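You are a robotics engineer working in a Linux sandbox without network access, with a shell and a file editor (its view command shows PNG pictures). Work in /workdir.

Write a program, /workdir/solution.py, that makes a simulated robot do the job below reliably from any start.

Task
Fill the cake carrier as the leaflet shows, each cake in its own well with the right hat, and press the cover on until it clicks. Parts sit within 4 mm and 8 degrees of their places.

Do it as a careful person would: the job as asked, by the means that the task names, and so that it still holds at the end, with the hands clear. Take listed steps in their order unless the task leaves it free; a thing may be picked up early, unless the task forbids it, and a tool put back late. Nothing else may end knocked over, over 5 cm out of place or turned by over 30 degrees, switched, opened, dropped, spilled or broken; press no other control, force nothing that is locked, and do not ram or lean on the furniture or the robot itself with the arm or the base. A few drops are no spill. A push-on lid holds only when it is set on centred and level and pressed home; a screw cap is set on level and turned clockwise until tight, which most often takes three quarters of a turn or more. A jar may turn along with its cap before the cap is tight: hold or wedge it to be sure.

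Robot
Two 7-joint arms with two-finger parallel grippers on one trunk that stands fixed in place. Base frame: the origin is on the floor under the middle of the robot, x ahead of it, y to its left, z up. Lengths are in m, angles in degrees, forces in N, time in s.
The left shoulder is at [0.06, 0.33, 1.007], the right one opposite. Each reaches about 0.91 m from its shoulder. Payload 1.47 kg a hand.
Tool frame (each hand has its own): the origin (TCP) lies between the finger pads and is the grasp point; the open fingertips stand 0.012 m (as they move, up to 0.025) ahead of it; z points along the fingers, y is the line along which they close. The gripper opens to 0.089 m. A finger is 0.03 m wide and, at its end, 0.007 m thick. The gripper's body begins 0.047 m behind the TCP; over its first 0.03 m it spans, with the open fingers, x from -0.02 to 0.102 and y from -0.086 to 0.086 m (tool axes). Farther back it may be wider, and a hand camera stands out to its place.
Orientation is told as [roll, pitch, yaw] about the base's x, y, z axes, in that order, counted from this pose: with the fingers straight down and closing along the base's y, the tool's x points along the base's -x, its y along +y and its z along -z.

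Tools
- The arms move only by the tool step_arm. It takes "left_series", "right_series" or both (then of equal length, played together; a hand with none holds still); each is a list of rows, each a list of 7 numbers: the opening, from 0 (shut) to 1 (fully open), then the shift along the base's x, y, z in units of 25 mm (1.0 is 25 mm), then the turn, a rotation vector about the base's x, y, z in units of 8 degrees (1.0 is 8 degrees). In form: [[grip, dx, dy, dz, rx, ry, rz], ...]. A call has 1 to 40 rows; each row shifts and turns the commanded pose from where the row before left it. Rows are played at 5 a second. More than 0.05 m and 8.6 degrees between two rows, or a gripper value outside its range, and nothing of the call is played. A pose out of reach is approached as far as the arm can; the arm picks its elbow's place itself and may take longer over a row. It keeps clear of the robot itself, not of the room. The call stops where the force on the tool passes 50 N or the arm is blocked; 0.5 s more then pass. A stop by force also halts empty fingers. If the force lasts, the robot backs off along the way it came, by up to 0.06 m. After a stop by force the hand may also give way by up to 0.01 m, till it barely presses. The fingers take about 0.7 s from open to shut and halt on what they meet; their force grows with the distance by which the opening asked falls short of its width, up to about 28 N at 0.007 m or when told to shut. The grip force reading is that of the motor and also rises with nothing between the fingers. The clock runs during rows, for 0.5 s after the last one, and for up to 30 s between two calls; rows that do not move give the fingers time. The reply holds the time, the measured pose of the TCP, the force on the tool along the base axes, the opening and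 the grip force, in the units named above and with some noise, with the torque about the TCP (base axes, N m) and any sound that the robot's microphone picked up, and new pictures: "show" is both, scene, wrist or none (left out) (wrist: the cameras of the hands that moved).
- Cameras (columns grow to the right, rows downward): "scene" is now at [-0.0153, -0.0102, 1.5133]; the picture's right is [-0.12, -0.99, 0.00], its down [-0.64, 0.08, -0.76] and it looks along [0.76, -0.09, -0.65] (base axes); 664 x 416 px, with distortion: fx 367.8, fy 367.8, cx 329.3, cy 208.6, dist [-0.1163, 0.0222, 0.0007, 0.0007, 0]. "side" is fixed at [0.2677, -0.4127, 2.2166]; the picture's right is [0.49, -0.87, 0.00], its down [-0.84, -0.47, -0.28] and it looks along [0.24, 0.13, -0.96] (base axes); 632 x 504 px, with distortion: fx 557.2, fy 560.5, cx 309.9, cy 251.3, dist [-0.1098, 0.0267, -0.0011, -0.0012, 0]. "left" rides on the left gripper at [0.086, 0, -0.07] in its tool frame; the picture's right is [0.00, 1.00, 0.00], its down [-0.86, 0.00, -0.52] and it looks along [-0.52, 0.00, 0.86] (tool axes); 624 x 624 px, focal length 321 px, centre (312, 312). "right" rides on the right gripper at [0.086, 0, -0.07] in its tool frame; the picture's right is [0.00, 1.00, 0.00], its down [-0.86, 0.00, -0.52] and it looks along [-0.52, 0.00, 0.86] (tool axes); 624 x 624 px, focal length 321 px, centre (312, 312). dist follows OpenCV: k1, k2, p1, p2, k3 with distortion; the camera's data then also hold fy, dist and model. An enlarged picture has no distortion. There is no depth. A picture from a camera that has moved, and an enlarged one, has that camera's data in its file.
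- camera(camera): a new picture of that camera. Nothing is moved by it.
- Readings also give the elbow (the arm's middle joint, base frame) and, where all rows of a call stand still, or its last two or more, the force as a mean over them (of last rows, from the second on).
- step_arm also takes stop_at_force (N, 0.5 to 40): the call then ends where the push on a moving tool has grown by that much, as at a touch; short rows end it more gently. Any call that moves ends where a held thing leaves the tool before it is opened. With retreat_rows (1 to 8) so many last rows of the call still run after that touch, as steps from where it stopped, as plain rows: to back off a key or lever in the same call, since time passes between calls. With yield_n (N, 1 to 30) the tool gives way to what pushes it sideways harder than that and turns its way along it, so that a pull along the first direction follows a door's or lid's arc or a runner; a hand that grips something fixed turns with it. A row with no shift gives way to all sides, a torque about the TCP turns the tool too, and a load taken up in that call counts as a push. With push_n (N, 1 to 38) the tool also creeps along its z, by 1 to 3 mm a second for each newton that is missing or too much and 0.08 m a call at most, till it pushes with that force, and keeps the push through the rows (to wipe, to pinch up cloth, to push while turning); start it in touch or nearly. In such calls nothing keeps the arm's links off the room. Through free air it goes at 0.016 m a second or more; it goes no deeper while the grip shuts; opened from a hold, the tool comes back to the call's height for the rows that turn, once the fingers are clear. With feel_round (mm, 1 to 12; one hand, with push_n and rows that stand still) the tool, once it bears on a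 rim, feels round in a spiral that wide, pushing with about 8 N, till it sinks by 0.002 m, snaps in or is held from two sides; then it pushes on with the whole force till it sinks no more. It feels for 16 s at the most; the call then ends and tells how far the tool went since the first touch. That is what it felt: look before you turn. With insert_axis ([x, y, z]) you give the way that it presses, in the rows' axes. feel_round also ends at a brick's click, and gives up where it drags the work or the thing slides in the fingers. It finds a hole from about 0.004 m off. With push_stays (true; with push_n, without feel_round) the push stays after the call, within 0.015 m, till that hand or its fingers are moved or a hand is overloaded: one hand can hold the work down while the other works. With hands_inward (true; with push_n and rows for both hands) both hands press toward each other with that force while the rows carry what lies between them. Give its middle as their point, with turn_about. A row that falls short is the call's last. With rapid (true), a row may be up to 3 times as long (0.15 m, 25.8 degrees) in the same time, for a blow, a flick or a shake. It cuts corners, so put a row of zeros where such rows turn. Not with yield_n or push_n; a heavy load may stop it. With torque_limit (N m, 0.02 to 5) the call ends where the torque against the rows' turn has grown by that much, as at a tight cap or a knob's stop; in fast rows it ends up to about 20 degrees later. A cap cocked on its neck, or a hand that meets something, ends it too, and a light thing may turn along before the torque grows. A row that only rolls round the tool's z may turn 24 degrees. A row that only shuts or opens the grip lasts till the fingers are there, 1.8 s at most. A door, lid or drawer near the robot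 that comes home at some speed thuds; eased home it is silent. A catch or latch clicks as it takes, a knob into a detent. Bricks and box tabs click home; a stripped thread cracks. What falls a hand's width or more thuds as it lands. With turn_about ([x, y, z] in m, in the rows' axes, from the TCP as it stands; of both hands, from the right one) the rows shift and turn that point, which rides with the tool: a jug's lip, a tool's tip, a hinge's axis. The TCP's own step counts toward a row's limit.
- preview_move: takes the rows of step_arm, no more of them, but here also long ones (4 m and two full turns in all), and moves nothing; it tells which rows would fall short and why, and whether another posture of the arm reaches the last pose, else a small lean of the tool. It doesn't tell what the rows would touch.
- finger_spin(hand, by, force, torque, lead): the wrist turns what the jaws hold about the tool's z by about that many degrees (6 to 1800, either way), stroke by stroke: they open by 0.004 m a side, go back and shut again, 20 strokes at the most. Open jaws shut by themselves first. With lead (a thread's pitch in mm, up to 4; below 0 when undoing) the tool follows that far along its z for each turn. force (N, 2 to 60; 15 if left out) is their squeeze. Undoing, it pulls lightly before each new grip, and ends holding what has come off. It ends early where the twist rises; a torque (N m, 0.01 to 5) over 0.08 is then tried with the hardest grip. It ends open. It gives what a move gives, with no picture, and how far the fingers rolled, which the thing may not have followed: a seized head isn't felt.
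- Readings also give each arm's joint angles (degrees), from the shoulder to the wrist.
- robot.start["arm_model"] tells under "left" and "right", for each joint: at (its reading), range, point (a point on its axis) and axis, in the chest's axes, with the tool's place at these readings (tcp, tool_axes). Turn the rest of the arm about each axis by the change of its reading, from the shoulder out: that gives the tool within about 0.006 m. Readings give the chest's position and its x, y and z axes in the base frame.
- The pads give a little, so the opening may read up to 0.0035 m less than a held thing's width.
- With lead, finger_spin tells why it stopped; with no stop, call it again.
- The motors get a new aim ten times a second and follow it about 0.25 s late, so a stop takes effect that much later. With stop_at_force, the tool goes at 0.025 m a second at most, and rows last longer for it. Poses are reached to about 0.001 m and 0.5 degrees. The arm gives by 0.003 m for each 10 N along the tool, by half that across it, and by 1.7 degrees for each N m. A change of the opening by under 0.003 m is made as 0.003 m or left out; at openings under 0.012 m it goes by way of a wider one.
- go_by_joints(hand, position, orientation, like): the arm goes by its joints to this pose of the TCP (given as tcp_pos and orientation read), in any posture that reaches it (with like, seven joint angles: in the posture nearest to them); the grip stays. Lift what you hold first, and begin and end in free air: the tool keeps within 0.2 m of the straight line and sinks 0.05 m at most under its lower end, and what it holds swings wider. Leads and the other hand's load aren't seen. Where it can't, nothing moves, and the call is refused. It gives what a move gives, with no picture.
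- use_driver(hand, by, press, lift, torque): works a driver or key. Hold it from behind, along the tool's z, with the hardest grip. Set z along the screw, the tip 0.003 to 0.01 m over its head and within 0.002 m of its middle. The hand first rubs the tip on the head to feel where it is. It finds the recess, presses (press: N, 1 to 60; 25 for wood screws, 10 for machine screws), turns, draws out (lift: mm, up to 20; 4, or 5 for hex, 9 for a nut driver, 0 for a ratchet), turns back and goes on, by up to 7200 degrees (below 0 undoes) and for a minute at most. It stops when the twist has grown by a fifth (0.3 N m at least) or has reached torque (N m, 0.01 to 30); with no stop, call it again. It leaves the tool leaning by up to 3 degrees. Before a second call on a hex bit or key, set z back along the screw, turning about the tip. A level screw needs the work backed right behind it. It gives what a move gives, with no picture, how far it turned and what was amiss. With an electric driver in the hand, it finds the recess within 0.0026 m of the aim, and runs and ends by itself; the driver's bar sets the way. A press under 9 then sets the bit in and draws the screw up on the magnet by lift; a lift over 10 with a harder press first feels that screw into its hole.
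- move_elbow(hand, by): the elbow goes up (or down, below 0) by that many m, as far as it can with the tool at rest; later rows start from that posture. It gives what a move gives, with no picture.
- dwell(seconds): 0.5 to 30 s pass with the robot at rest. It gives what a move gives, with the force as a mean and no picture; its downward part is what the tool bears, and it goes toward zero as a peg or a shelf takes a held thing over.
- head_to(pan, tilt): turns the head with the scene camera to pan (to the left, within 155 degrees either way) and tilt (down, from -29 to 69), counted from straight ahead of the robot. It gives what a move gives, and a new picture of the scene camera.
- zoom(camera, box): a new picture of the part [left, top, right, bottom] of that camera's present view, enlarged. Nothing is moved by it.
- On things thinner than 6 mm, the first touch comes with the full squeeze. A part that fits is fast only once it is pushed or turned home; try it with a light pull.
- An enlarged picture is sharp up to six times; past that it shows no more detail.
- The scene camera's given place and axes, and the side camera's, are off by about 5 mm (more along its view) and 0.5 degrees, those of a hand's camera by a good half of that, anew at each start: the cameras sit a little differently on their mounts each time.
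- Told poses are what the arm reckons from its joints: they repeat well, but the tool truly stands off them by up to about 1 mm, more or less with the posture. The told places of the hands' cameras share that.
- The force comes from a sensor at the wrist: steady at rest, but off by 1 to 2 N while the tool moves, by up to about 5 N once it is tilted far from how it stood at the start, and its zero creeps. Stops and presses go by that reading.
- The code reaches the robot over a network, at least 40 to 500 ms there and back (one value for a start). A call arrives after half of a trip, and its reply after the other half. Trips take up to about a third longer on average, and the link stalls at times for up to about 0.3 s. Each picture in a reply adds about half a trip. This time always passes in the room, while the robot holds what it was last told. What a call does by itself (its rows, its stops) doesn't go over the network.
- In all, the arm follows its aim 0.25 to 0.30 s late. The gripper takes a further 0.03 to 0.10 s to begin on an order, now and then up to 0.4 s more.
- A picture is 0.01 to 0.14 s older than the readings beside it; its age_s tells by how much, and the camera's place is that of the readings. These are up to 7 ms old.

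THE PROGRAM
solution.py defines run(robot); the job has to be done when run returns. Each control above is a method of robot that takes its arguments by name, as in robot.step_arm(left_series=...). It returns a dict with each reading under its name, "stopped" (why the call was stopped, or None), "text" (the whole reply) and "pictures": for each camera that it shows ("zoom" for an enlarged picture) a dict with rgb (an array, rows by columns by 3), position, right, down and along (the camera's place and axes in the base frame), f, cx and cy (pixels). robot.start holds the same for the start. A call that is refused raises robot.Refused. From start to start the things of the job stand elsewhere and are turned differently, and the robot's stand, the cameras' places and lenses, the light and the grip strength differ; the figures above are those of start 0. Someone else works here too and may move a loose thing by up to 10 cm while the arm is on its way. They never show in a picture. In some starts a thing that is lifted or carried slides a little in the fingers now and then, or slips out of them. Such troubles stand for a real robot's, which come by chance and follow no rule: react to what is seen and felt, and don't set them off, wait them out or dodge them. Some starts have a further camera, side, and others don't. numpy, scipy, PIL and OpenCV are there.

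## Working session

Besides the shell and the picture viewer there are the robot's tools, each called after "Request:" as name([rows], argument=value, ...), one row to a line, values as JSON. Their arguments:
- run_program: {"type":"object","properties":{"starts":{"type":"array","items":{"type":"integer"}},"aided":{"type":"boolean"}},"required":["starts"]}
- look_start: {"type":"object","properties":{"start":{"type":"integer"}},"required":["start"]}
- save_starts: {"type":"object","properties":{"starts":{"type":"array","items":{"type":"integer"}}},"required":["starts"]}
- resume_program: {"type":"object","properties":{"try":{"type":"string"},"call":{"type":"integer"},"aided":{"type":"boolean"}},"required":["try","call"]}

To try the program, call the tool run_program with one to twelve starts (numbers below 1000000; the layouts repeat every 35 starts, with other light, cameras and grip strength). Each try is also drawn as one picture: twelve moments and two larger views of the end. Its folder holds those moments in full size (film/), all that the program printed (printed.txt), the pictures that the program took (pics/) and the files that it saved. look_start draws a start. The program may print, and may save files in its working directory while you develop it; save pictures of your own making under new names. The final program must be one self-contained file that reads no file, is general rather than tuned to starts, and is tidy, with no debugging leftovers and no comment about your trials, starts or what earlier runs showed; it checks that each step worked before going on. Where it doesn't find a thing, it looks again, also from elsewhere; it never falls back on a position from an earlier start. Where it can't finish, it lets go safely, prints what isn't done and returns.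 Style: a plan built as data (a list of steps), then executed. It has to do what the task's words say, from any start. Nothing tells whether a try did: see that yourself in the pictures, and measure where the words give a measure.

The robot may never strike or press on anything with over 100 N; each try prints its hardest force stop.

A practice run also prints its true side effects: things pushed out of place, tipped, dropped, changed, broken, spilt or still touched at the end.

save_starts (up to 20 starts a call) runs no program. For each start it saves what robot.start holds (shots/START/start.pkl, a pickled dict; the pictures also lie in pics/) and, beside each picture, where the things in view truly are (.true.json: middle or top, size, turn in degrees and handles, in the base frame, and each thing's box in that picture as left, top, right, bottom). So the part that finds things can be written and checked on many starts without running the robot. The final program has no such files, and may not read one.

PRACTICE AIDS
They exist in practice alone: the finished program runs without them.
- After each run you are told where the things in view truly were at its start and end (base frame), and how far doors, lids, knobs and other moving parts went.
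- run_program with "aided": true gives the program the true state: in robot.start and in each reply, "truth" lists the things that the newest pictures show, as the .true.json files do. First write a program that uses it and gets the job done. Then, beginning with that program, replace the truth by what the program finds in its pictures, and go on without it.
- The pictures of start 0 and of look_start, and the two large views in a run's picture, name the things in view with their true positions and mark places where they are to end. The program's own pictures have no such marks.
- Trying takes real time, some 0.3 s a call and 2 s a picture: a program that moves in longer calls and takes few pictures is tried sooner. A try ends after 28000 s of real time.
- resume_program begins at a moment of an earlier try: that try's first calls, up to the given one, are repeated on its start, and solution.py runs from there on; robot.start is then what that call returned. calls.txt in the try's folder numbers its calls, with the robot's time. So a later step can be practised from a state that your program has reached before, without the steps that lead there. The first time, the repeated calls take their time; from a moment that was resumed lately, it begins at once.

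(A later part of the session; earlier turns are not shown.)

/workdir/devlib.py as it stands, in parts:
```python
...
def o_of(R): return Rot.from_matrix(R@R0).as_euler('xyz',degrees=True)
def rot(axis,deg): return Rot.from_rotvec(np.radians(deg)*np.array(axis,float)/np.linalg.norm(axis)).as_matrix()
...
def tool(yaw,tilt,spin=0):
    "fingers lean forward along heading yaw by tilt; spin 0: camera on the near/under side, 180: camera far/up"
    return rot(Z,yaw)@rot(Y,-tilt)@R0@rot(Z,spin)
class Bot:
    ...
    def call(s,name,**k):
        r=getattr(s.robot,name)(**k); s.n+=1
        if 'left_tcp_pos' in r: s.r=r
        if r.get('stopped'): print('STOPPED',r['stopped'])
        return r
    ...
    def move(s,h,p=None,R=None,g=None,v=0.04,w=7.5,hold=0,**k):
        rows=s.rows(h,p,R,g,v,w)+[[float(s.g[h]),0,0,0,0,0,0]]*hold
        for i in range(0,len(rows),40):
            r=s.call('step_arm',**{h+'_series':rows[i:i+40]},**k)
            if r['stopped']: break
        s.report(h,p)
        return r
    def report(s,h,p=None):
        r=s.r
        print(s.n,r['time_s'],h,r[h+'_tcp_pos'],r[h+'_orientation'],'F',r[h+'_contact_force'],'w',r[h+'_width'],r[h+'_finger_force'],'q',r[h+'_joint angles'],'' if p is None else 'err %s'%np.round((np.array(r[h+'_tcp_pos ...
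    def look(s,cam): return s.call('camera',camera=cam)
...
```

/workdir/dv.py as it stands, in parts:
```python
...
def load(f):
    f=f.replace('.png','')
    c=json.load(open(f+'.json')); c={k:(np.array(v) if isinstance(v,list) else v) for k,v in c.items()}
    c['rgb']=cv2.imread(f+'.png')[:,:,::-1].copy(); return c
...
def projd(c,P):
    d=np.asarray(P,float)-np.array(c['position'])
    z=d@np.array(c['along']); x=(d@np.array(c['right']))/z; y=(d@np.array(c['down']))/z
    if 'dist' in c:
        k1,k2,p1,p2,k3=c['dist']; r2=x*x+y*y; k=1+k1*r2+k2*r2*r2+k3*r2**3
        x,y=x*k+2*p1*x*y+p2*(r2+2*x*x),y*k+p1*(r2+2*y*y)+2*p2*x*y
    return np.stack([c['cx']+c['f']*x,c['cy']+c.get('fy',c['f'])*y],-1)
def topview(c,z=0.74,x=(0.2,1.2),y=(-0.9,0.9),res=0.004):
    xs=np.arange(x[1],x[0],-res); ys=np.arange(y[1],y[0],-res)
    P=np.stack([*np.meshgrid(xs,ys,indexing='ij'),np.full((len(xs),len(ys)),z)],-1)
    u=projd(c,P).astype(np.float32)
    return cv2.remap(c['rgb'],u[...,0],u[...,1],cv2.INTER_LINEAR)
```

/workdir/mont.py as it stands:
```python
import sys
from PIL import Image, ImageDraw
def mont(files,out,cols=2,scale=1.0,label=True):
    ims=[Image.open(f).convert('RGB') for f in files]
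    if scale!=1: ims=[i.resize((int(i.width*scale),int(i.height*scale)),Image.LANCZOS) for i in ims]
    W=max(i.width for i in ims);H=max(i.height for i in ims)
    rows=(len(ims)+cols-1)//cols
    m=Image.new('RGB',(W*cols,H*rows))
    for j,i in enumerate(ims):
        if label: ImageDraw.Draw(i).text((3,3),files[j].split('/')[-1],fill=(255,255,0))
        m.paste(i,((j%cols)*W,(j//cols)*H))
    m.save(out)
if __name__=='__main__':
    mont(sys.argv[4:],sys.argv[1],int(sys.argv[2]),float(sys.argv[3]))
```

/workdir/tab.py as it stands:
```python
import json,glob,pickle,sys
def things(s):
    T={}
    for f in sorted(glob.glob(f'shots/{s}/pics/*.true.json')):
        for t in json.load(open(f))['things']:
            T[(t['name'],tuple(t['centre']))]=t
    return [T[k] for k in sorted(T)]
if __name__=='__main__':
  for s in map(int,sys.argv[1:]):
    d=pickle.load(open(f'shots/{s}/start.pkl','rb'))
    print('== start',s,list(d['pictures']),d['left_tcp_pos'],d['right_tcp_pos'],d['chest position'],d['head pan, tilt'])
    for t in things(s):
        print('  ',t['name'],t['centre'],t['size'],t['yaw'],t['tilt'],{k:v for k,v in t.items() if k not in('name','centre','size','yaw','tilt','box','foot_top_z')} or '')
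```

View /workdir/pics/m.png

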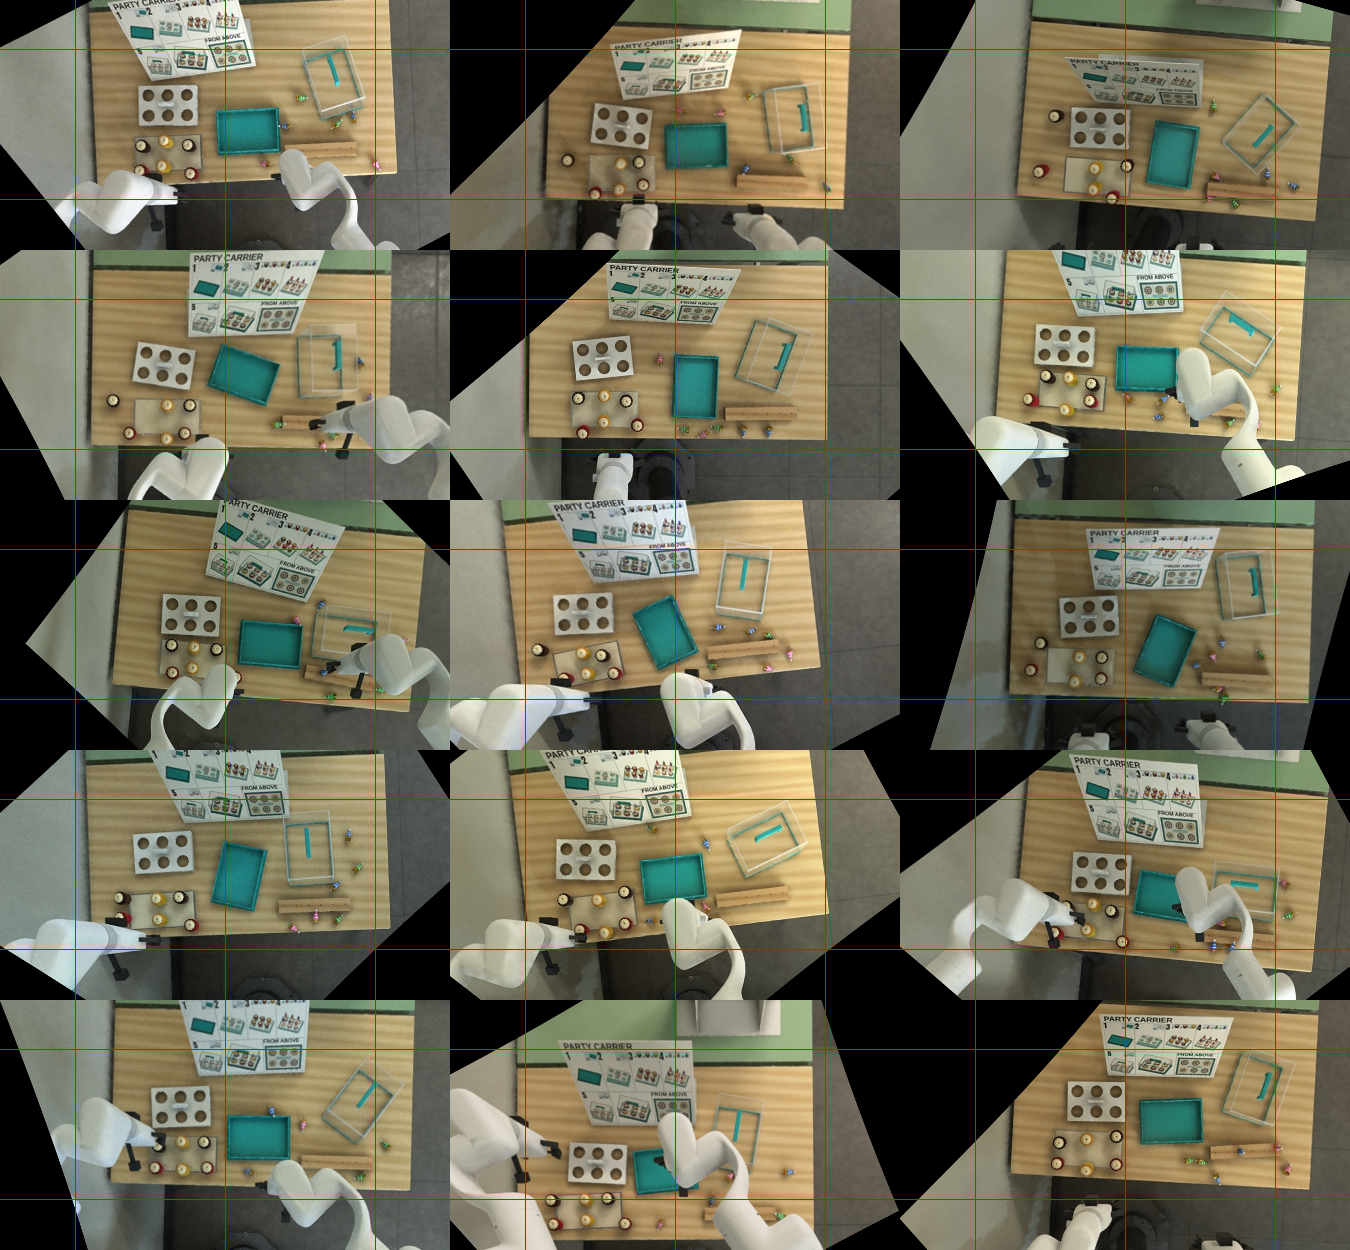

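```bash
cd /workdir
python3 - <<'E'
import pickle,numpy as np
from scipy.spatial.transform import Rotation as Rot
np.set_printoptions(precision=4,suppress=True,linewidth=160)
for s in (0,4,13):
  d=pickle.load(open(f'shots/{s}/start.pkl','rb'))
  for h in ('left','right'):
    m=d['arm_model'][h]
    pts=np.array(m['point']);ax=np.array(m['axis']);ax/=np.linalg.norm(ax,axis=1)[:,None]
    R=np.eye(3);t=np.zeros(3);P=[];A=[]
    for i in range(7):
        P.append(R@pts[i]+t);A.append(R@ax[i])
        Ri=Rot.from_rotvec(ax[i]*np.radians(-m['at'][i])).as_matrix()
        t=t+R@(pts[i]-Ri@pts[i]);R=R@Ri
    if s==0: print(h);print(np.hstack([P,A]))
    print(R@m['tcp']+t);
    if s==0: print(R@np.array(m['tool_axes']).T)
E
```

```text
left
[[ 0.06    0.33    0.      0.      0.     -1.    ]
 [ 0.06    0.33    0.     -0.0001  1.      0.    ]
 [ 0.06    0.3301  0.293   0.0001 -0.     -1.    ]
 [ 0.1125  0.33    0.293  -0.0001  1.     -0.    ]
 [ 0.035   0.33    0.6354  0.0001 -0.     -1.    ]
 [ 0.035   0.33    0.6354 -0.      1.     -0.    ]
 [-0.041   0.33    0.7324  0.0001 -0.     -1.    ]]
[-0.0409  0.33    0.8822]
[[-1.     -0.0001 -0.0001]
 [ 0.0001 -1.      0.    ]
 [-0.0001  0.      1.    ]]
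right
[[ 0.06   -0.33    0.      0.      0.      1.    ]
 [ 0.06   -0.33    0.      0.      1.      0.    ]
 [ 0.06   -0.33    0.293   0.0001 -0.      1.    ]
 [ 0.1125 -0.33    0.293   0.0001  1.      0.    ]
 [ 0.0351 -0.33    0.6355 -0.0001  0.      1.    ]
 [ 0.0351 -0.33    0.6355  0.0002  1.     -0.    ]
 [-0.041  -0.33    0.7325 -0.0001  0.0001  1.    ]]
[-0.041  -0.3299  0.8823]
[[-1.     -0.0002 -0.0001]
 [ 0.0002 -1.      0.0001]
 [-0.0001  0.0001  1.    ]]
[-0.041   0.33    0.8824]
[-0.0409 -0.3299  0.8822]
[-0.041   0.33    0.8823]
[-0.041  -0.3299  0.8823]
```

```bash
cd /workdir; cat > kin.py <<'E'
import numpy as np
from scipy.spatial.transform import Rotation as Rot
def turn_about(axis, angle):
    K=np.array([[0,-axis[2],axis[1]],[axis[2],0,-axis[0]],[-axis[1],axis[0],0]])
    a=np.asarray(angle)[...,None,None]
    return np.eye(3)+np.sin(a)*K+(1-np.cos(a))*(K@K)
class Arm:
    def __init__(s,start,hand):
        m=start['arm_model'][hand]; chest=np.array(start['chest position']); C=np.array(start['chest axes']).T
        s.hand=hand; s.range=np.radians(m['range'])
        pts=np.array(m['point'])@C.T+chest; ax=np.array(m['axis'])@C.T; ax/=np.linalg.norm(ax,axis=1)[:,None]
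        R=np.eye(3);t=np.zeros(3);P=[];A=[]
        for p,a,q in zip(pts,ax,np.radians(m['at'])):
            P.append(R@p+t);A.append(R@a); Ri=turn_about(a,-q); t=t+R@(p-Ri@p); R=R@Ri
        s.points=np.array(P); s.axes=np.array(A); s.tcp=R@(C@m['tcp']+chest)+t; s.tool=R@C@np.array(m['tool_axes']).T
        s.shoulder=s.points[0]; s.side=1 if hand=='left' else -1
    def frames(s,q):
        q=np.atleast_2d(q); R=np.broadcast_to(np.eye(3),(len(q),3,3)); t=np.zeros((len(q),3)); out=[]
        for i in range(7):
            Ri=turn_about(s.axes[i],q[:,i]); t=t+np.einsum('nij,nj->ni',R,s.points[i]-Ri@s.points[i]); R=R@Ri; out.append((R,t))
        return out
    def fk(s,q):
        R,t=s.frames(q)[6]; return R@s.tcp+t,R@s.tool
E
python3 - <<'E'
import pickle
from dv import *
from kin import *
ims=[]
for s,cam,box in ((6,'scene',None),(13,'scene',None),(9,'scene',None),(12,'scene',None)):
  d=pickle.load(open(f'shots/{s}/start.pkl','rb')); c=d['pictures'][cam]; im=c['rgb'].copy()
  for h in ('left','right'):
    A=Arm(d,h); F=A.frames(np.radians(d[h+'_joint angles']))
    def W(l,p): return F[l][0][0]@(A.shoulder+p)+F[l][1][0]
    ch=[(1,(0,0,0)),(2,(0,0,0.293)),(2,(0.0525,0,0.293)),(3,(-0.025,0,0.293)),(4,(-0.025,0,0.6355)),(5,(-0.101,0,0.6355)),(6,(-0.101,0,0.7325)),(6,(-0.101,0,0.8823))]
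    pts=np.array([W(l,np.array(p)) for l,p in ch]); u=projd(c,pts)
    for a,b in zip(u[:-1],u[1:]): cv2.line(im,tuple(a.astype(int)),tuple(b.astype(int)),(255,0,0),1)
    for l,p in ((2,(0.0525,0,0.293)),(4,(-0.025,0,0.6355)),(1,(0,0,0))):
        a,b=projd(c,np.array([W(l,np.array(p)),W(l,np.array(p)+[0,0.1,0])])); cv2.line(im,tuple(a.astype(int)),tuple(b.astype(int)),(0,255,0),1)
  ims.append(im)
top=np.vstack([np.hstack(ims[:2]),np.hstack(ims[2:])])
ims=[]
for s in (1,18):
  d=pickle.load(open(f'shots/{s}/start.pkl','rb')); c=d['pictures']['side']; im=c['rgb'].copy()
  for h in ('left','right'):
    A=Arm(d,h); F=A.frames(np.radians(d[h+'_joint angles']))
    def W(l,p): return F[l][0][0]@(A.shoulder+p)+F[l][1][0]
    pts=np.array([W(l,np.array(p)) for l,p in ch]); u=projd(c,pts)
    for a,b in zip(u[:-1],u[1:]): cv2.line(im,tuple(a.astype(int)),tuple(b.astype(int)),(255,0,0),1)
    for l,p in ((2,(0.0525,0,0.293)),(4,(-0.025,0,0.6355)),(1,(0,0,0))):
        a,b=projd(c,np.array([W(l,np.array(p)),W(l,np.array(p)+[0,0.1,0])])); cv2.line(im,tuple(a.astype(int)),tuple(b.astype(int)),(0,255,0),1)
  ims.append(cv2.resize(im,(664,530)))
cv2.imwrite('pics/m.png',np.vstack([top,np.hstack(ims)])[:,:,::-1])
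E
```

```text
(no output)
```

View /workdir/pics/m.png

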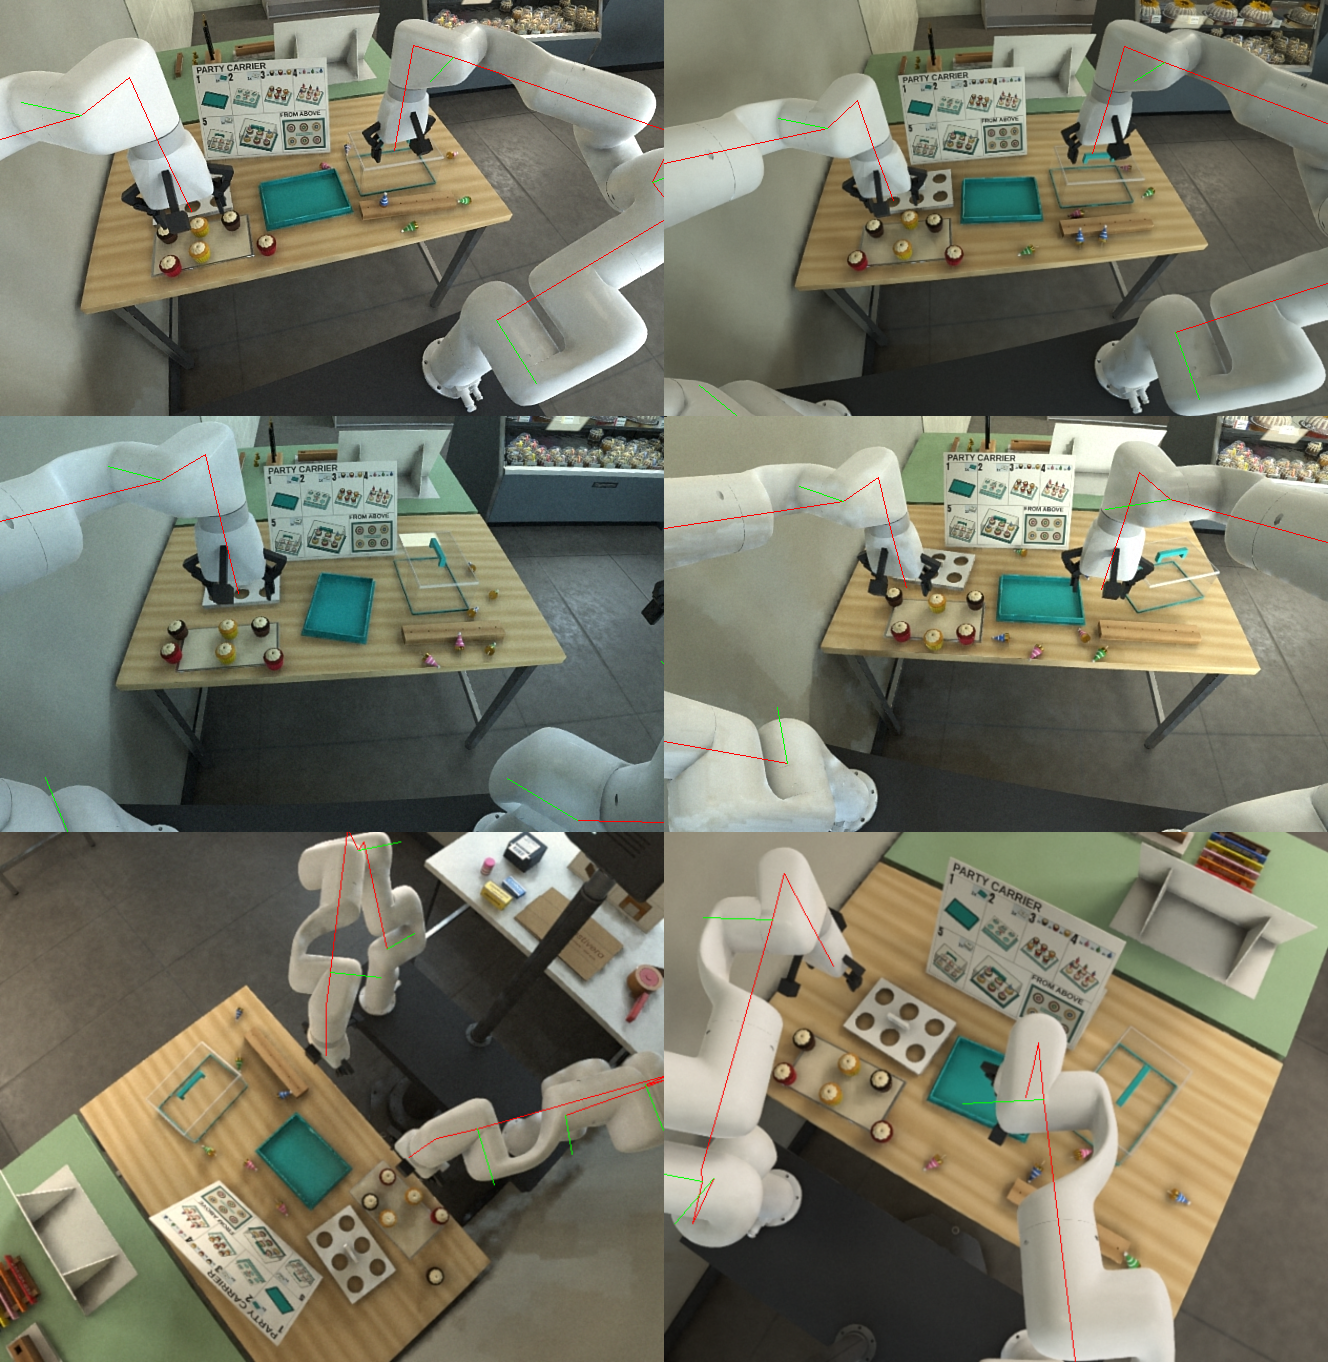

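```bash
cd /workdir; python3 - <<'E'
import pickle
from dv import *
from kin import *
d=pickle.load(open(f'shots/4/start.pkl','rb'))
A=Arm(d,'left')
for q in ([97.4,-45.8,-76.7,121.5,-46.1,77.2,-140.3],[144.1,-45.3,-123.3,84.5,-30.5,89.5,-155.9],[47.1,-49.3,-37.9,123.1,-28.0,98.3,-164.3]):
    F=A.frames(np.radians(q))
    def W(l,p): return F[l][0][0]@(A.shoulder+p)+F[l][1][0]
    print([W(l,np.array(p)).round(3) for l,p in [(2,(0.0525,0,0.293)),(3,(0.0525,0.09,0.293)),(3,(-0.025,0.09,0.37)),(3,(-0.025,0,0.45)),(4,(-0.025,0.08,0.6355))]])
ims=[]
for s in (4,2,13):
    c=load(f'shots/{s}/pics/000_scene')
    for z in (0.74,0.0):
        t=topview(c,z,x=(0,1.3),y=(-0.1,0.9),res=0.003)
        for y in (0.4,0.5,0.6,0.7): cv2.line(t,(int((0.9-y)/.003),0),(int((0.9-y)/.003),450),(255,0,0),1)
        ims.append(np.clip(t*(2.0 if z==0 else 1),0,255).astype(np.uint8))
cv2.imwrite('pics/m.png',np.vstack([np.hstack(ims[0::2]),np.hstack(ims[1::2])])[:,:,::-1])
E
```

```text
[array([0.137, 0.523, 1.22 ]), array([0.165, 0.581, 1.157]), array([0.268, 0.57 , 1.193]), array([0.3  , 0.463, 1.237]), array([0.491, 0.411, 1.197])]
[array([0.271, 0.429, 1.193]), array([0.285, 0.5  , 1.139]), array([0.389, 0.504, 1.172]), array([0.443, 0.4  , 1.199]), array([0.633, 0.397, 1.129])]
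[array([-0.049,  0.495,  1.229]), array([-0.022,  0.57 ,  1.188]), array([0.052, 0.587, 1.266]), array([0.101, 0.491, 1.32 ]), array([0.299, 0.518, 1.347])]
```

View /workdir/pics/m.png

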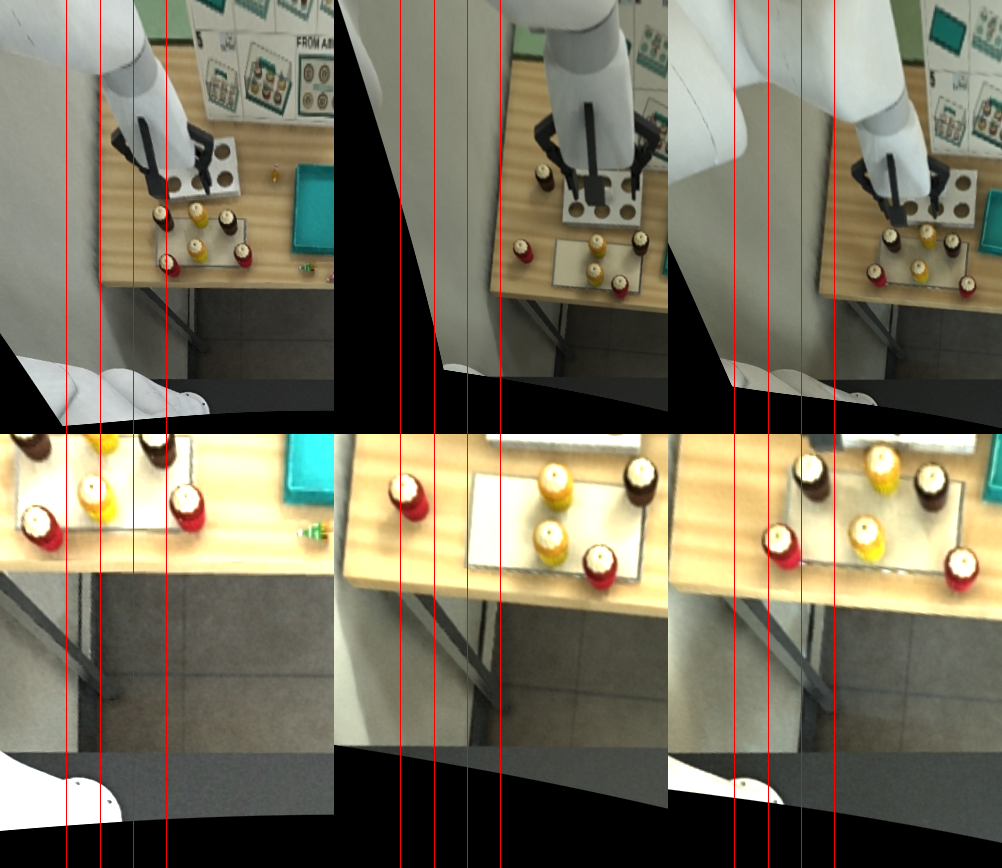

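```bash
cd /workdir; cat > kin.py <<'E'
import numpy as np
from scipy.spatial.transform import Rotation as Rot
def rot_z(a):
    a=np.asarray(a,float); c,s=np.cos(a),np.sin(a); R=np.zeros(a.shape+(3,3))
    R[...,0,0]=c;R[...,1,1]=c;R[...,0,1]=-s;R[...,1,0]=s;R[...,2,2]=1
    return R
def rot_y(a):
    a=np.asarray(a,float); c,s=np.cos(a),np.sin(a); R=np.zeros(a.shape+(3,3))
    R[...,0,0]=c;R[...,2,2]=c;R[...,0,2]=s;R[...,2,0]=-s;R[...,1,1]=1
    return R
def unit(v):
    v=np.asarray(v,float); return v/np.linalg.norm(v,axis=-1,keepdims=True)
def wrap(a): return (a+np.pi)%(2*np.pi)-np.pi
class Arm:
    UPPER=np.array([0.0525,0,0.293]); FORE=np.array([-0.0775,0,0.3425]); HAND=np.array([-0.076,0,0.2468]); FLIP=np.diag([-1.,-1,1])
    def __init__(s,start,hand):
        m=start['arm_model'][hand]
        s.hand=hand; s.range=np.radians(m['range']); s.shoulder=np.array(start['chest position'])+m['point'][0]
        s.side=1 if hand=='left' else -1
    def frames(s,q):
        q=np.atleast_2d(q); k=-s.side
        R2=rot_z(k*q[:,0])@rot_y(q[:,1]); R3=R2@rot_z(k*q[:,2]); E=s.shoulder+R3@s.UPPER
        R4=R3@rot_y(q[:,3]); W=E+R4@s.FORE; R5=R4@rot_z(k*q[:,4]); R6=R5@rot_y(q[:,5])
        return dict(R2=R2,R3=R3,R4=R4,R5=R5,R6=R6,E=E,W=W,p=W+R6@s.HAND,R=R6@rot_z(k*q[:,6])@s.FLIP)
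    def ik(s,p,R,step=2.0,margin=6):
        k=-s.side
        q7=np.radians(np.arange(-174,175,step)); R6=R@s.FLIP@rot_z(-k*q7); v=p-R6@s.HAND-s.shoulder
        a,b=np.linalg.norm(s.UPPER),np.linalg.norm(s.FORE); L=np.linalg.norm(v,axis=1)
        c=(L**2-a*a-b*b)/(2*a*b); ok=np.abs(c)<1
        q7,R6,v,L,c=q7[ok],R6[ok],v[ok],L[ok],c[ok]
        q4=np.arccos(c)+np.arctan2(s.UPPER[0],s.UPPER[2])-np.arctan2(s.FORE[0],s.FORE[2])
        Ry=rot_y(q4); v3=(s.UPPER+Ry@s.FORE)/L[:,None]; f3=Ry[:,:,2]; v=v/L[:,None]
        cg=(v3*f3).sum(1); n3=f3-cg[:,None]*v3; sg=np.linalg.norm(n3,axis=1); n3/=sg[:,None]
        y=R6[:,:,1]; yv=(y*v).sum(1); e1=y-yv[:,None]*v; m=np.linalg.norm(e1,axis=1)+1e-12; e1/=m[:,None]; e2=np.cross(v,e1)
        t=-cg*yv/(sg*m); ok=np.abs(t)<1; u=np.sqrt(np.clip(1-t*t,0,1)); out=[]
        for sgn in (1,-1):
            n=t[:,None]*e1+sgn*u[:,None]*e2
            R3=np.stack([v,n,np.cross(v,n)],-1)@np.stack([v3,n3,np.cross(v3,n3)],-2)
            D=np.swapaxes(R3@Ry,1,2)@R6
            q5=np.arctan2(-D[:,0,1],D[:,1,1]); q6=np.arctan2(-D[:,2,0],D[:,2,2])
            q2=np.arccos(np.clip(R3[:,2,2],-1,1)); q1=np.arctan2(R3[:,1,2],R3[:,0,2]); q3=np.arctan2(R3[:,2,1],-R3[:,2,0])
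            for q in ([k*q1,q2,k*q3],[wrap(k*q1+np.pi),-q2,wrap(k*q3+np.pi)]):
                out.append(np.stack([*q,q4,k*q5,q6,q7],1)[ok])
        q=np.vstack(out); g=np.radians(margin)
        return q[((q>s.range[:,0]+g)&(q<s.range[:,1]-g)).all(1)]
E
python3 - <<'E'
import pickle,time
from dv import *
from kin import *
from devlib import R_of,tool,rot,X,Y,Z
from tab import things
d=pickle.load(open(f'shots/4/start.pkl','rb'))
for h in ('left','right'):
    A=Arm(d,h); F=A.frames(np.radians(d[h+'_joint angles'])); print(F['p'],d[h+'_tcp_pos'],F['E'],d[h+'_elbow'])
    t=time.time();q=A.ik(F['p'][0],F['R'][0]); print(time.time()-t,len(q)); G=A.frames(q); print(np.abs(G['p']-F['p']).max(),np.abs(G['R']-F['R']).max(), np.degrees(q[np.argmin(np.abs(np.degrees(q)-d[h+'_joint angles']).sum(1))]),d[h+'_joint angles'])
AR={h:Arm(d,h) for h in ('left','right')}
def ext(A,p,R):
    M=p-0.2468*R[:,2]-A.shoulder; a=M@R[:,2]; b=np.sqrt(M@M-a*a)
    return np.hypot(a,abs(b-0.076))
def best(A,c,yaw,z,shift,tmax,cross):
    out=[]
    for k in ([0,180,90,270] if cross else [0,180]):
      for t in range(0,tmax+1,5):
        for sh in ((-shift,shift) if k in(0,180) else (0,)):
          row=[]
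          for (cc,yy,zz) in zip(c,yaw,z):
            pass
    return out
for s in range(20):
    T={t['name']:t for t in things(s)}
    b,i,c=T['teal carrier base'],T['white six well insert'],T['clear carrier cover']
    def best(h,src,z0,z1,shift,ks,tmax):
        o=[]
        for k in ks:
          for t in range(0,tmax+1,5):
            for sh in ((-shift,0,shift) if k in(0,180) else (0,)):
              for flip in (0,180):
                e=[]
                for ob,z,f in ((src,z0,0),(b,z1,flip)):
                    y=ob['yaw']+k+f; p=np.array([*ob['centre'][:2],z])+rot(Z,y)@X*sh
                    e.append(ext(AR[h],p,tool(y,t,180)))
                o.append((round(max(e),3),k,t,sh,np.round(e,3).tolist()))
        return min(o)
    wells=[np.array([*b['centre'][:2],0.79])+rot(Z,b['yaw'])@[u,v,0] for u in(-.075,0,.075) for v in (-.04,.04)]
    print(s,'ins',best('left',i,0.785,0.79,0.012,[0,90,180,270],50),'cov',best('right',c,0.875,0.88,0.03,[0,180],50),'wells L',np.round(sorted(np.linalg.norm((w-AR['left'].shoulder)[:2]) for w in wells)[-3:],2),'R',np.round(max(np.linalg.norm((w-AR['right'].shoulder)[:2]) for w in wells),2))
E
```

```text
[[0.4868 0.2315 0.9983]] [0.4865, 0.2312, 0.998] [[0.0802 0.3452 1.3036]] [0.0799, 0.345, 1.3039]
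0.0011005401611328125 150
2.5602853170880735e-12 5.515347754241409e-12 [  39.8378   -7.886   -25.4245  119.5072   -3.7108   67.6687 -164.    ] [42.9, -8.1, -28.3, 119.5, -4.2, 67.7, -163.6]
[[ 0.3675 -0.1353  1.0841]] [0.3676, -0.1352, 1.0844] [[ 0.0372 -0.4026  1.2948]] [0.037, -0.4029, 1.2951]
0.0008349418640136719 164
9.043321647084213e-13 3.4388072630339023e-12 [  57.0113  -23.6853  -19.4573  119.3184   -7.7935   83.3152 -140.    ] [58.5, -23.9, -20.6, 119.3, -8.3, 83.4, -139.5]
0 ins (np.float64(0.545), 90, 50, 0, [0.5, 0.545]) cov (np.float64(0.556), 180, 50, -0.03, [0.556, 0.551]) wells L [0.76 0.77 0.82] R 0.72
1 ins (np.float64(0.502), 90, 50, 0, [0.425, 0.502]) cov (np.float64(0.488), 180, 50, -0.03, [0.418, 0.488]) wells L [0.72 0.73 0.77] R 0.67
2 ins (np.float64(0.567), 0, 35, -0.012, [0.567, 0.549]) cov (np.float64(0.397), 0, 50, -0.03, [0.397, 0.293]) wells L [0.76 0.78 0.82] R 0.63
3 ins (np.float64(0.536), 90, 50, 0, [0.457, 0.536]) cov (np.float64(0.496), 180, 50, -0.03, [0.409, 0.496]) wells L [0.78 0.8  0.82] R 0.76
4 ins (np.float64(0.575), 90, 50, 0, [0.493, 0.575]) cov (np.float64(0.467), 180, 50, -0.03, [0.467, 0.407]) wells L [0.74 0.77 0.81] R 0.74
5 ins (np.float64(0.58), 270, 50, 0, [0.537, 0.58]) cov (np.float64(0.649), 0, 50, -0.03, [0.649, 0.587]) wells L [0.8  0.82 0.86] R 0.77
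6 ins (np.float64(0.561), 90, 50, 0, [0.483, 0.561]) cov (np.float64(0.53), 0, 35, 0.03, [0.53, 0.486]) wells L [0.78 0.79 0.84] R 0.65
7 ins (np.float64(0.487), 90, 50, 0, [0.463, 0.487]) cov (np.float64(0.533), 0, 50, -0.03, [0.533, 0.449]) wells L [0.7  0.71 0.76] R 0.79
8 ins (np.float64(0.591), 0, 45, -0.012, [0.591, 0.507]) cov (np.float64(0.544), 0, 50, -0.03, [0.544, 0.353]) wells L [0.74 0.79 0.81] R 0.65
9 ins (np.float64(0.637), 90, 45, 0, [0.525, 0.637]) cov (np.float64(0.471), 180, 50, -0.03, [0.465, 0.471]) wells L [0.76 0.81 0.83] R 0.78
10 ins (np.float64(0.459), 270, 50, 0, [0.429, 0.459]) cov (np.float64(0.467), 180, 50, -0.03, [0.418, 0.467]) wells L [0.67 0.7  0.74] R 0.69
11 ins (np.float64(0.648), 90, 35, 0, [0.571, 0.648]) cov (np.float64(0.642), 180, 30, 0.03, [0.642, 0.588]) wells L [0.75 0.81 0.83] R 0.81
12 ins (np.float64(0.509), 90, 50, 0, [0.48, 0.509]) cov (np.float64(0.612), 180, 50, -0.03, [0.612, 0.59]) wells L [0.72 0.74 0.79] R 0.78
13 ins (np.float64(0.539), 90, 50, 0, [0.465, 0.539]) cov (np.float64(0.493), 0, 40, 0.03, [0.493, 0.459]) wells L [0.76 0.78 0.82] R 0.64
14 ins (np.float64(0.539), 90, 50, 0, [0.511, 0.539]) cov (np.float64(0.597), 0, 50, -0.03, [0.597, 0.584]) wells L [0.76 0.77 0.82] R 0.77
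15 ins (np.float64(0.555), 90, 50, 0, [0.509, 0.555]) cov (np.float64(0.514), 0, 50, -0.03, [0.487, 0.514]) wells L [0.77 0.79 0.83] R 0.69
16 ins (np.float64(0.554), 90, 50, 0, [0.468, 0.554]) cov (np.float64(0.575), 180, 50, -0.03, [0.575, 0.349]) wells L [0.75 0.76 0.81] R 0.69
17 ins (np.float64(0.637), 90, 50, 0, [0.545, 0.637]) cov (np.float64(0.59), 180, 40, 0, [0.586, 0.59]) wells L [0.85 0.86 0.91] R 0.73
18 ins (np.float64(0.361), 270, 50, 0, [0.283, 0.361]) cov (np.float64(0.44), 0, 50, -0.03, [0.339, 0.44]) wells L [0.57 0.58 0.63] R 0.67
19 ins (np.float64(0.551), 90, 50, 0, [0.518, 0.551]) cov (np.float64(0.565), 0, 50, -0.03, [0.555, 0.565]) wells L [0.77 0.78 0.83] R 0.74
```

```bash
cd /workdir; cat >> kin.py <<'E'
    def balls(s,q):
        F=s.frames(q); o=s.side; S=np.broadcast_to(s.shoulder,F['E'].shape)
        spec=[(S,'R2',[(0,.085*o,0,.055),(0,.08*o,.1,.055),(0,0,.17,.055)]),
              (F['E'],'R4',[(0,0,0,.055),(0,.09*o,0,.052),(-.0775,.085*o,.06,.052),(-.0775,0,.08,.05),(-.0775,0,.17,.05)]),
              (F['W'],'R5',[(0,.04*o,-.13,.045),(0,.075*o,-.07,.04),(0,.075*o,0,.045)]),
              (F['W'],'R6',[(0,0,0,.047),(-.076,0,-.025,.047),(-.076,0,.02,.045),(-.076,0,.07,.043)])]
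        P=[c[:,None]+np.einsum('nij,kj->nki',F[k],np.array(v)[:,:3]) for c,k,v in spec]
        return np.concatenate(P,1),np.concatenate([np.array(v)[:,3] for _,_,v in spec])
    def pick(s,p,R,wall=0.6,near=None):
        q=s.ik(p,R)
        if not len(q): return None
        P,r=s.balls(q); F=s.frames(q)
        ok=((P[:,:,1]+r).max(1)<wall)&((P[:,:,2]-r).min(1)>0.76)
        if not ok.any(): return None
        cost=0.5*(q[:,0]**2+q[:,2]**2)+0.1*q[:,4]**2-5*F['E'][:,2]+0.1*q[:,6]**2
        if near is not None: cost+=0.2*((q-near)**2).sum(1)
        cost[~ok]=1e9
        return q[np.argmin(cost)]
E
cat >> devlib.py <<'E'
def goto(b,h,p,R):
    A=Arm(b.robot.start,h); q=A.pick(np.array(p,float),R,near=np.radians(b.r[h+'_joint angles']))
    print('plan',np.round(np.degrees(q),1))
    r=b.call('go_by_joints',hand=h,position=[float(x) for x in p],orientation=[float(x) for x in o_of(R)],like=[float(x) for x in np.degrees(q)])
    b.report(h,np.array(p)); return r
def extra(r):
    return [l for l in r['text'].split('\n') if not l.startswith(('left_','right_','chest','head','time_s')) and 'joints allow' not in l]
def truth(b,name,cam='scene'):
    r=b.look(cam)
    o=[t for t in r['truth'] if name in t['name']]
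    for t in o: print('   T',t['name'],t['centre'],t['yaw'],t['tilt'])
    return o
E
cat > exp.py <<'E'
def run(robot):
    b=Bot(robot)
    r=goto(b,'right',[0.35,-0.45,1.0],tool(-20,10,180)); print(extra(r))
    r=goto(b,'left',[0.55,0.3,0.95],tool(0,20,180)); print(extra(r))
    r=b.call('preview_move',left_series=[[1,8,0,0,0,0,0],[1,4,0,0,0,0,0],[1,4,0,0,0,0,0]]); print(r['text'],[k for k in r])
    # insert, by the tab's ends
    R=tool(6,35,180); c=np.array([0.774,0.298,0.7625])+[0,0,0.0214*np.cos(.61)+0.015*np.sin(.61)]+rot(Z,6)@X*-0.006
    r=goto(b,'left',c+[0,0,0.06],R)
    b.look('left')
    b.move('left',c,R,v=0.015,stop_at_force=8)
    r=b.move('left',g=0.5,hold=2,show='wrist'); print(extra(r))
    b.move('left',c+[0,0,0.1],R,v=0.015,show='wrist')
    truth(b,'insert')
    R2=tool(-93,35,180); c2=np.array([0.659,-0.071,c[2]+0.004])+rot(Z,-93)@X*-0.006
    r=goto(b,'left',c2+[0,0,0.08],R2)
    b.look('left'); truth(b,'insert')
    b.move('left',c2+[0,0,0.03],R2,v=0.015)
    r=b.move('left',c2-[0,0,0.005],R2,v=0.004,stop_at_force=6,show='wrist'); print(extra(r))
    truth(b,'insert')
    b.move('left',g=0.9,hold=2)
    b.move('left',c2+[0,0,0.08],R2,v=0.02,show='wrist')
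    truth(b,'e')
E
cat kin.py devlib.py exp.py > solution.py
```

```text
(no output)
```

Request:
run_program(starts=[4], aided=true)

```text
start 4: the program ran to its end; ended at 31 s after 18 calls; force stops 0; side effects: none; picture: runs/006_start4/film.png
truly, at the start (base frame, m): teal carrier base middle [0.659, -0.071, 0.751], turned 177.0 degrees; white six well insert middle [0.774, 0.298, 0.761], turned -84.0 degrees; lemon bite cake middle [0.628, 0.291, 0.767], turned -17.0 degrees; blue hat pick middle [0.486, -0.261, 0.75], turned 105.0 degrees; red velvet bite cake middle [0.483, 0.375, 0.766], turned -114.0 degrees; green hat pick middle [0.497, -0.16, 0.75], turned -2.0 degrees; chocolate bite cake middle [0.618, 0.392, 0.767], turned 1.0 degrees; pink hat pick middle [0.765, 0.072, 0.75], turned -90.0 degrees; chocolate bite cake middle [0.607, 0.205, 0.767], turned -90.0 degrees; pink hat pick middle [0.472, -0.107, 0.75], turned -11.0 degrees; red velvet bite cake middle [0.513, 0.162, 0.767], turned -154.0 degrees; green hat pick middle [0.49, -0.028, 0.751], turned 1.0 degrees; lemon bite cake middle [0.526, 0.294, 0.767], turned -90.0 degrees; blue hat pick middle [0.486, -0.362, 0.75], turned 134.0 degrees; clear carrier cover middle [0.784, -0.353, 0.811], turned 160.0 degrees; small baking sheet middle [0.567, 0.293, 0.742], turned -90.0 degrees
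truly, at the end (base frame, m): teal carrier base middle [0.659, -0.071, 0.751], turned 177.0 degrees; white six well insert middle [0.66, -0.071, 0.765], turned 177.0 degrees; lemon bite cake middle [0.628, 0.291, 0.767], turned -17.0 degrees; blue hat pick middle [0.486, -0.261, 0.75], turned 105.0 degrees; red velvet bite cake middle [0.483, 0.375, 0.766], turned -114.0 degrees; green hat pick middle [0.497, -0.16, 0.75], turned -2.0 degrees; chocolate bite cake middle [0.618, 0.392, 0.767], turned 1.0 degrees; pink hat pick middle [0.765, 0.072, 0.75], turned -90.0 degrees; chocolate bite cake middle [0.607, 0.205, 0.767], turned -90.0 degrees; pink hat pick middle [0.472, -0.107, 0.75], turned -11.0 degrees; red velvet bite cake middle [0.513, 0.162, 0.767], turned -154.0 degrees; green hat pick middle [0.49, -0.028, 0.751], turned 1.0 degrees; lemon bite cake middle [0.526, 0.294, 0.767], turned -90.0 degrees; blue hat pick middle [0.486, -0.362, 0.75], turned 134.0 degrees; clear carrier cover middle [0.784, -0.353, 0.811], turned 160.0 degrees; pick block middle [0.557, -0.324, 0.752], turned -89.0 degrees
00.5, -5.1, 8.3, 16.0] err [-0.2  0.7  0.3] 
6 14.6 left [0.7684, 0.2965, 0.7888] [-0.1, 35.2, -174.1] F [-0.2, -0.1, -0.3] w 0.0887 0.0 q [11.8, 44.9, -10.2, 99.5, -4.8, 1.6, 17.4] err [ 0.4 -0.9  0.2] 
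7 16.3 left [0.768, 0.2971, 0.788] [-0.1, 35.1, -174.1] F [-0.1, 0.0, -0.3] w 0.06 27.5 q [11.6, 44.9, -10.2, 99.6, -4.8, 1.5, 17.4]  
[]
8 18.5 left [0.7679, 0.2968, 0.8885] [-0.1, 35.0, -174.1] F [-0.5, 0.2, -2.0] w 0.06 28.3 q [11.6, 33.1, -9.7, 100.1, -5.0, 12.7, 15.6] err [-0.1 -0.6 -0.1] 
   T white six well insert [0.774, 0.298, 0.862] -84.0 0
plan [  9.   48.9  25.1  73.6  18.6  48.4 -80. ]
10 21.8 left [0.6591, -0.0655, 0.8728] [-0.1, 35.2, 86.9] F [0.1, 0.2, -1.1] w 0.06 28.0 q [8.2, 49.0, 26.3, 73.9, 17.8, 48.0, -79.7] err [-0.2 -0.5  0.2] 
   T white six well insert [0.659, -0.071, 0.846] 177.0 0
13 23.9 left [0.6598, -0.0646, 0.8228] [0.0, 34.7, 87.0] F [0.1, 0.0, -0.9] w 0.06 27.8 q [8.7, 53.4, 25.9, 74.5, 17.3, 43.8, -81.7] err [0.5 0.4 0.2] 
STOPPED stopped in row 9 (left hand): the force on the tool changed by as much as was asked; the commanded pose now lies on the row's line, as far along as the tool got
14 26.7 left [0.6602, -0.0653, 0.792] [0.0, 35.2, 87.0] F [0.4, 0.1, -0.3] w 0.06 27.7 q [8.5, 56.7, 26.4, 74.3, 17.5, 41.1, -83.7] err [ 0.9 -0.3  4.4] 
["stopped in row 9 (left hand): the force on the tool changed by as much as was asked; the commanded pose now lies on the row's line, as far along as the tool got"]
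   T white six well insert [0.66, -0.071, 0.765] 177.0 0
16 28.5 left [0.6589, -0.0642, 0.7919] [0.0, 35.2, 87.1] F [0.3, 0.1, -0.2] w 0.0804 0.0 q [8.4, 56.5, 26.5, 74.9, 17.5, 40.9, -83.8]  
17 30.2 left [0.6593, -0.0656, 0.8723] [0.0, 34.6, 87.1] F [0.4, 0.4, -0.3] w 0.08 0.2 q [8.3, 49.2, 26.5, 73.5, 16.6, 48.2, -78.7] err [-0.  -0.6 -0.3] 
   T teal carrier base [0.659, -0.071, 0.751] 177.0 0
   T white six well insert [0.66, -0.071, 0.765] 177.0 0
   T lemon bite cake [0.628, 0.291, 0.767] -17.0 0
   T blue hat pick [0.486, -0.261, 0.75] 105.0 103
   T red velvet bite cake [0.483, 0.375, 0.766] -114.0 8
   T green hat pick [0.497, -0.16, 0.75] -2.0 103
   T chocolate bite cake [0.618, 0.392, 0.767] 1.0 0
   T chocolate bite cake [0.607, 0.205, 0.767] -90.0 0
   T red velvet bite cake [0.513, 0.162, 0.767] -154.0 0
   T green hat pick [0.49, -0.028, 0.751] 1.0 104
   T lemon bite cake [0.526, 0.294, 0.767] -90.0 0
   T blue hat pick [0.486, -0.362, 0.75] 134.0 103
   T clear carrier cover [0.784, -0.353, 0.811] 160.0 0
```

```bash
cd /workdir; head -16 runs/006_start4/printed.txt | cut -c1-700; python3 mont.py pics/m.png 3 0.7 $(ls runs/006_start4/pics/*_left.png | tail -6)
```

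```text
plan [-14.5 -41.5  -6.8 149.2  -5.1  62.2   2. ]
1 3.6 right [0.3499, -0.4501, 1.0006] [-0.2, 9.8, 160.0] F [-0.1, 0.1, 0.3] w 0.0887 0.1 q [-14.1, -41.3, -7.2, 148.9, -5.2, 62.5, 2.1] err [-0.1 -0.1  0.6] 
[]
plan [  5.8  -6.9  -1.9 134.6  -2.9  32.4   6. ]
2 7.8 left [0.5499, 0.2999, 0.9501] [0.2, 20.1, -179.9] F [-0.2, 0.0, -0.2] w 0.0887 0.1 q [10.2, -7.0, -6.3, 134.7, -3.5, 32.2, 6.5] err [-0.1 -0.1  0.1] 
[]
left hand would fall short: row 2, 3 (row 2: the arm is stretched; short by 0.005 m and 0.0 degrees; no clear posture reaches the last pose from here) ['stopped', 'text', 'left hand would fall short', 'truth', 'pictures']
plan [ 10.3  37.3  -8.7 100.5  -7.4   8.1  18. ]
4 10.5 left [0.7678, 0.2981, 0.8489] [0.2, 34.8, -173.9] F [-0.4, 0.2, -0.6] w 0.0887 0.1 q [10.7, 37.3, -9.1, 100.5, -5.1, 8.3, 16.0] err [-0.2  0.7  0.3] 
6 14.6 left [0.7684, 0.2965, 0.7888] [-0.1, 35.2, -174.1] F [-0.2, -0.1, -0.3] w 0.0887 0.0 q [11.8, 44.9, -10.2, 99.5, -4.8, 1.6, 17.4] err [ 0.4 -0.9  0.2] 
7 16.3 left [0.768, 0.2971, 0.788] [-0.1, 35.1, -174.1] F [-0.1, 0.0, -0.3] w 0.06 27.5 q [11.6, 44.9, -10.2, 99.6, -4.8, 1.5, 17.4]  
[]
8 18.5 left [0.7679, 0.2968, 0.8885] [-0.1, 35.0, -174.1] F [-0.5, 0.2, -2.0] w 0.06 28.3 q [11.6, 33.1, -9.7, 100.1, -5.0, 12.7, 15.6] err [-0.1 -0.6 -0.1] 
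   T white six well insert [0.774, 0.298, 0.862] -84.0 0
plan [  9.   48.9  25.1  73.6  18.6  48.4 -80. ]
10 21.8 left [0.6591, -0.0655, 0.8728] [-0.1, 35.2, 86.9] F [0.1, 0.2, -1.1] w 0.06 28.0 q [8.2, 49.0, 26.3, 73.9, 17.8, 48.0, -79.7] err [-0.2 -0.5  0.2] 
```

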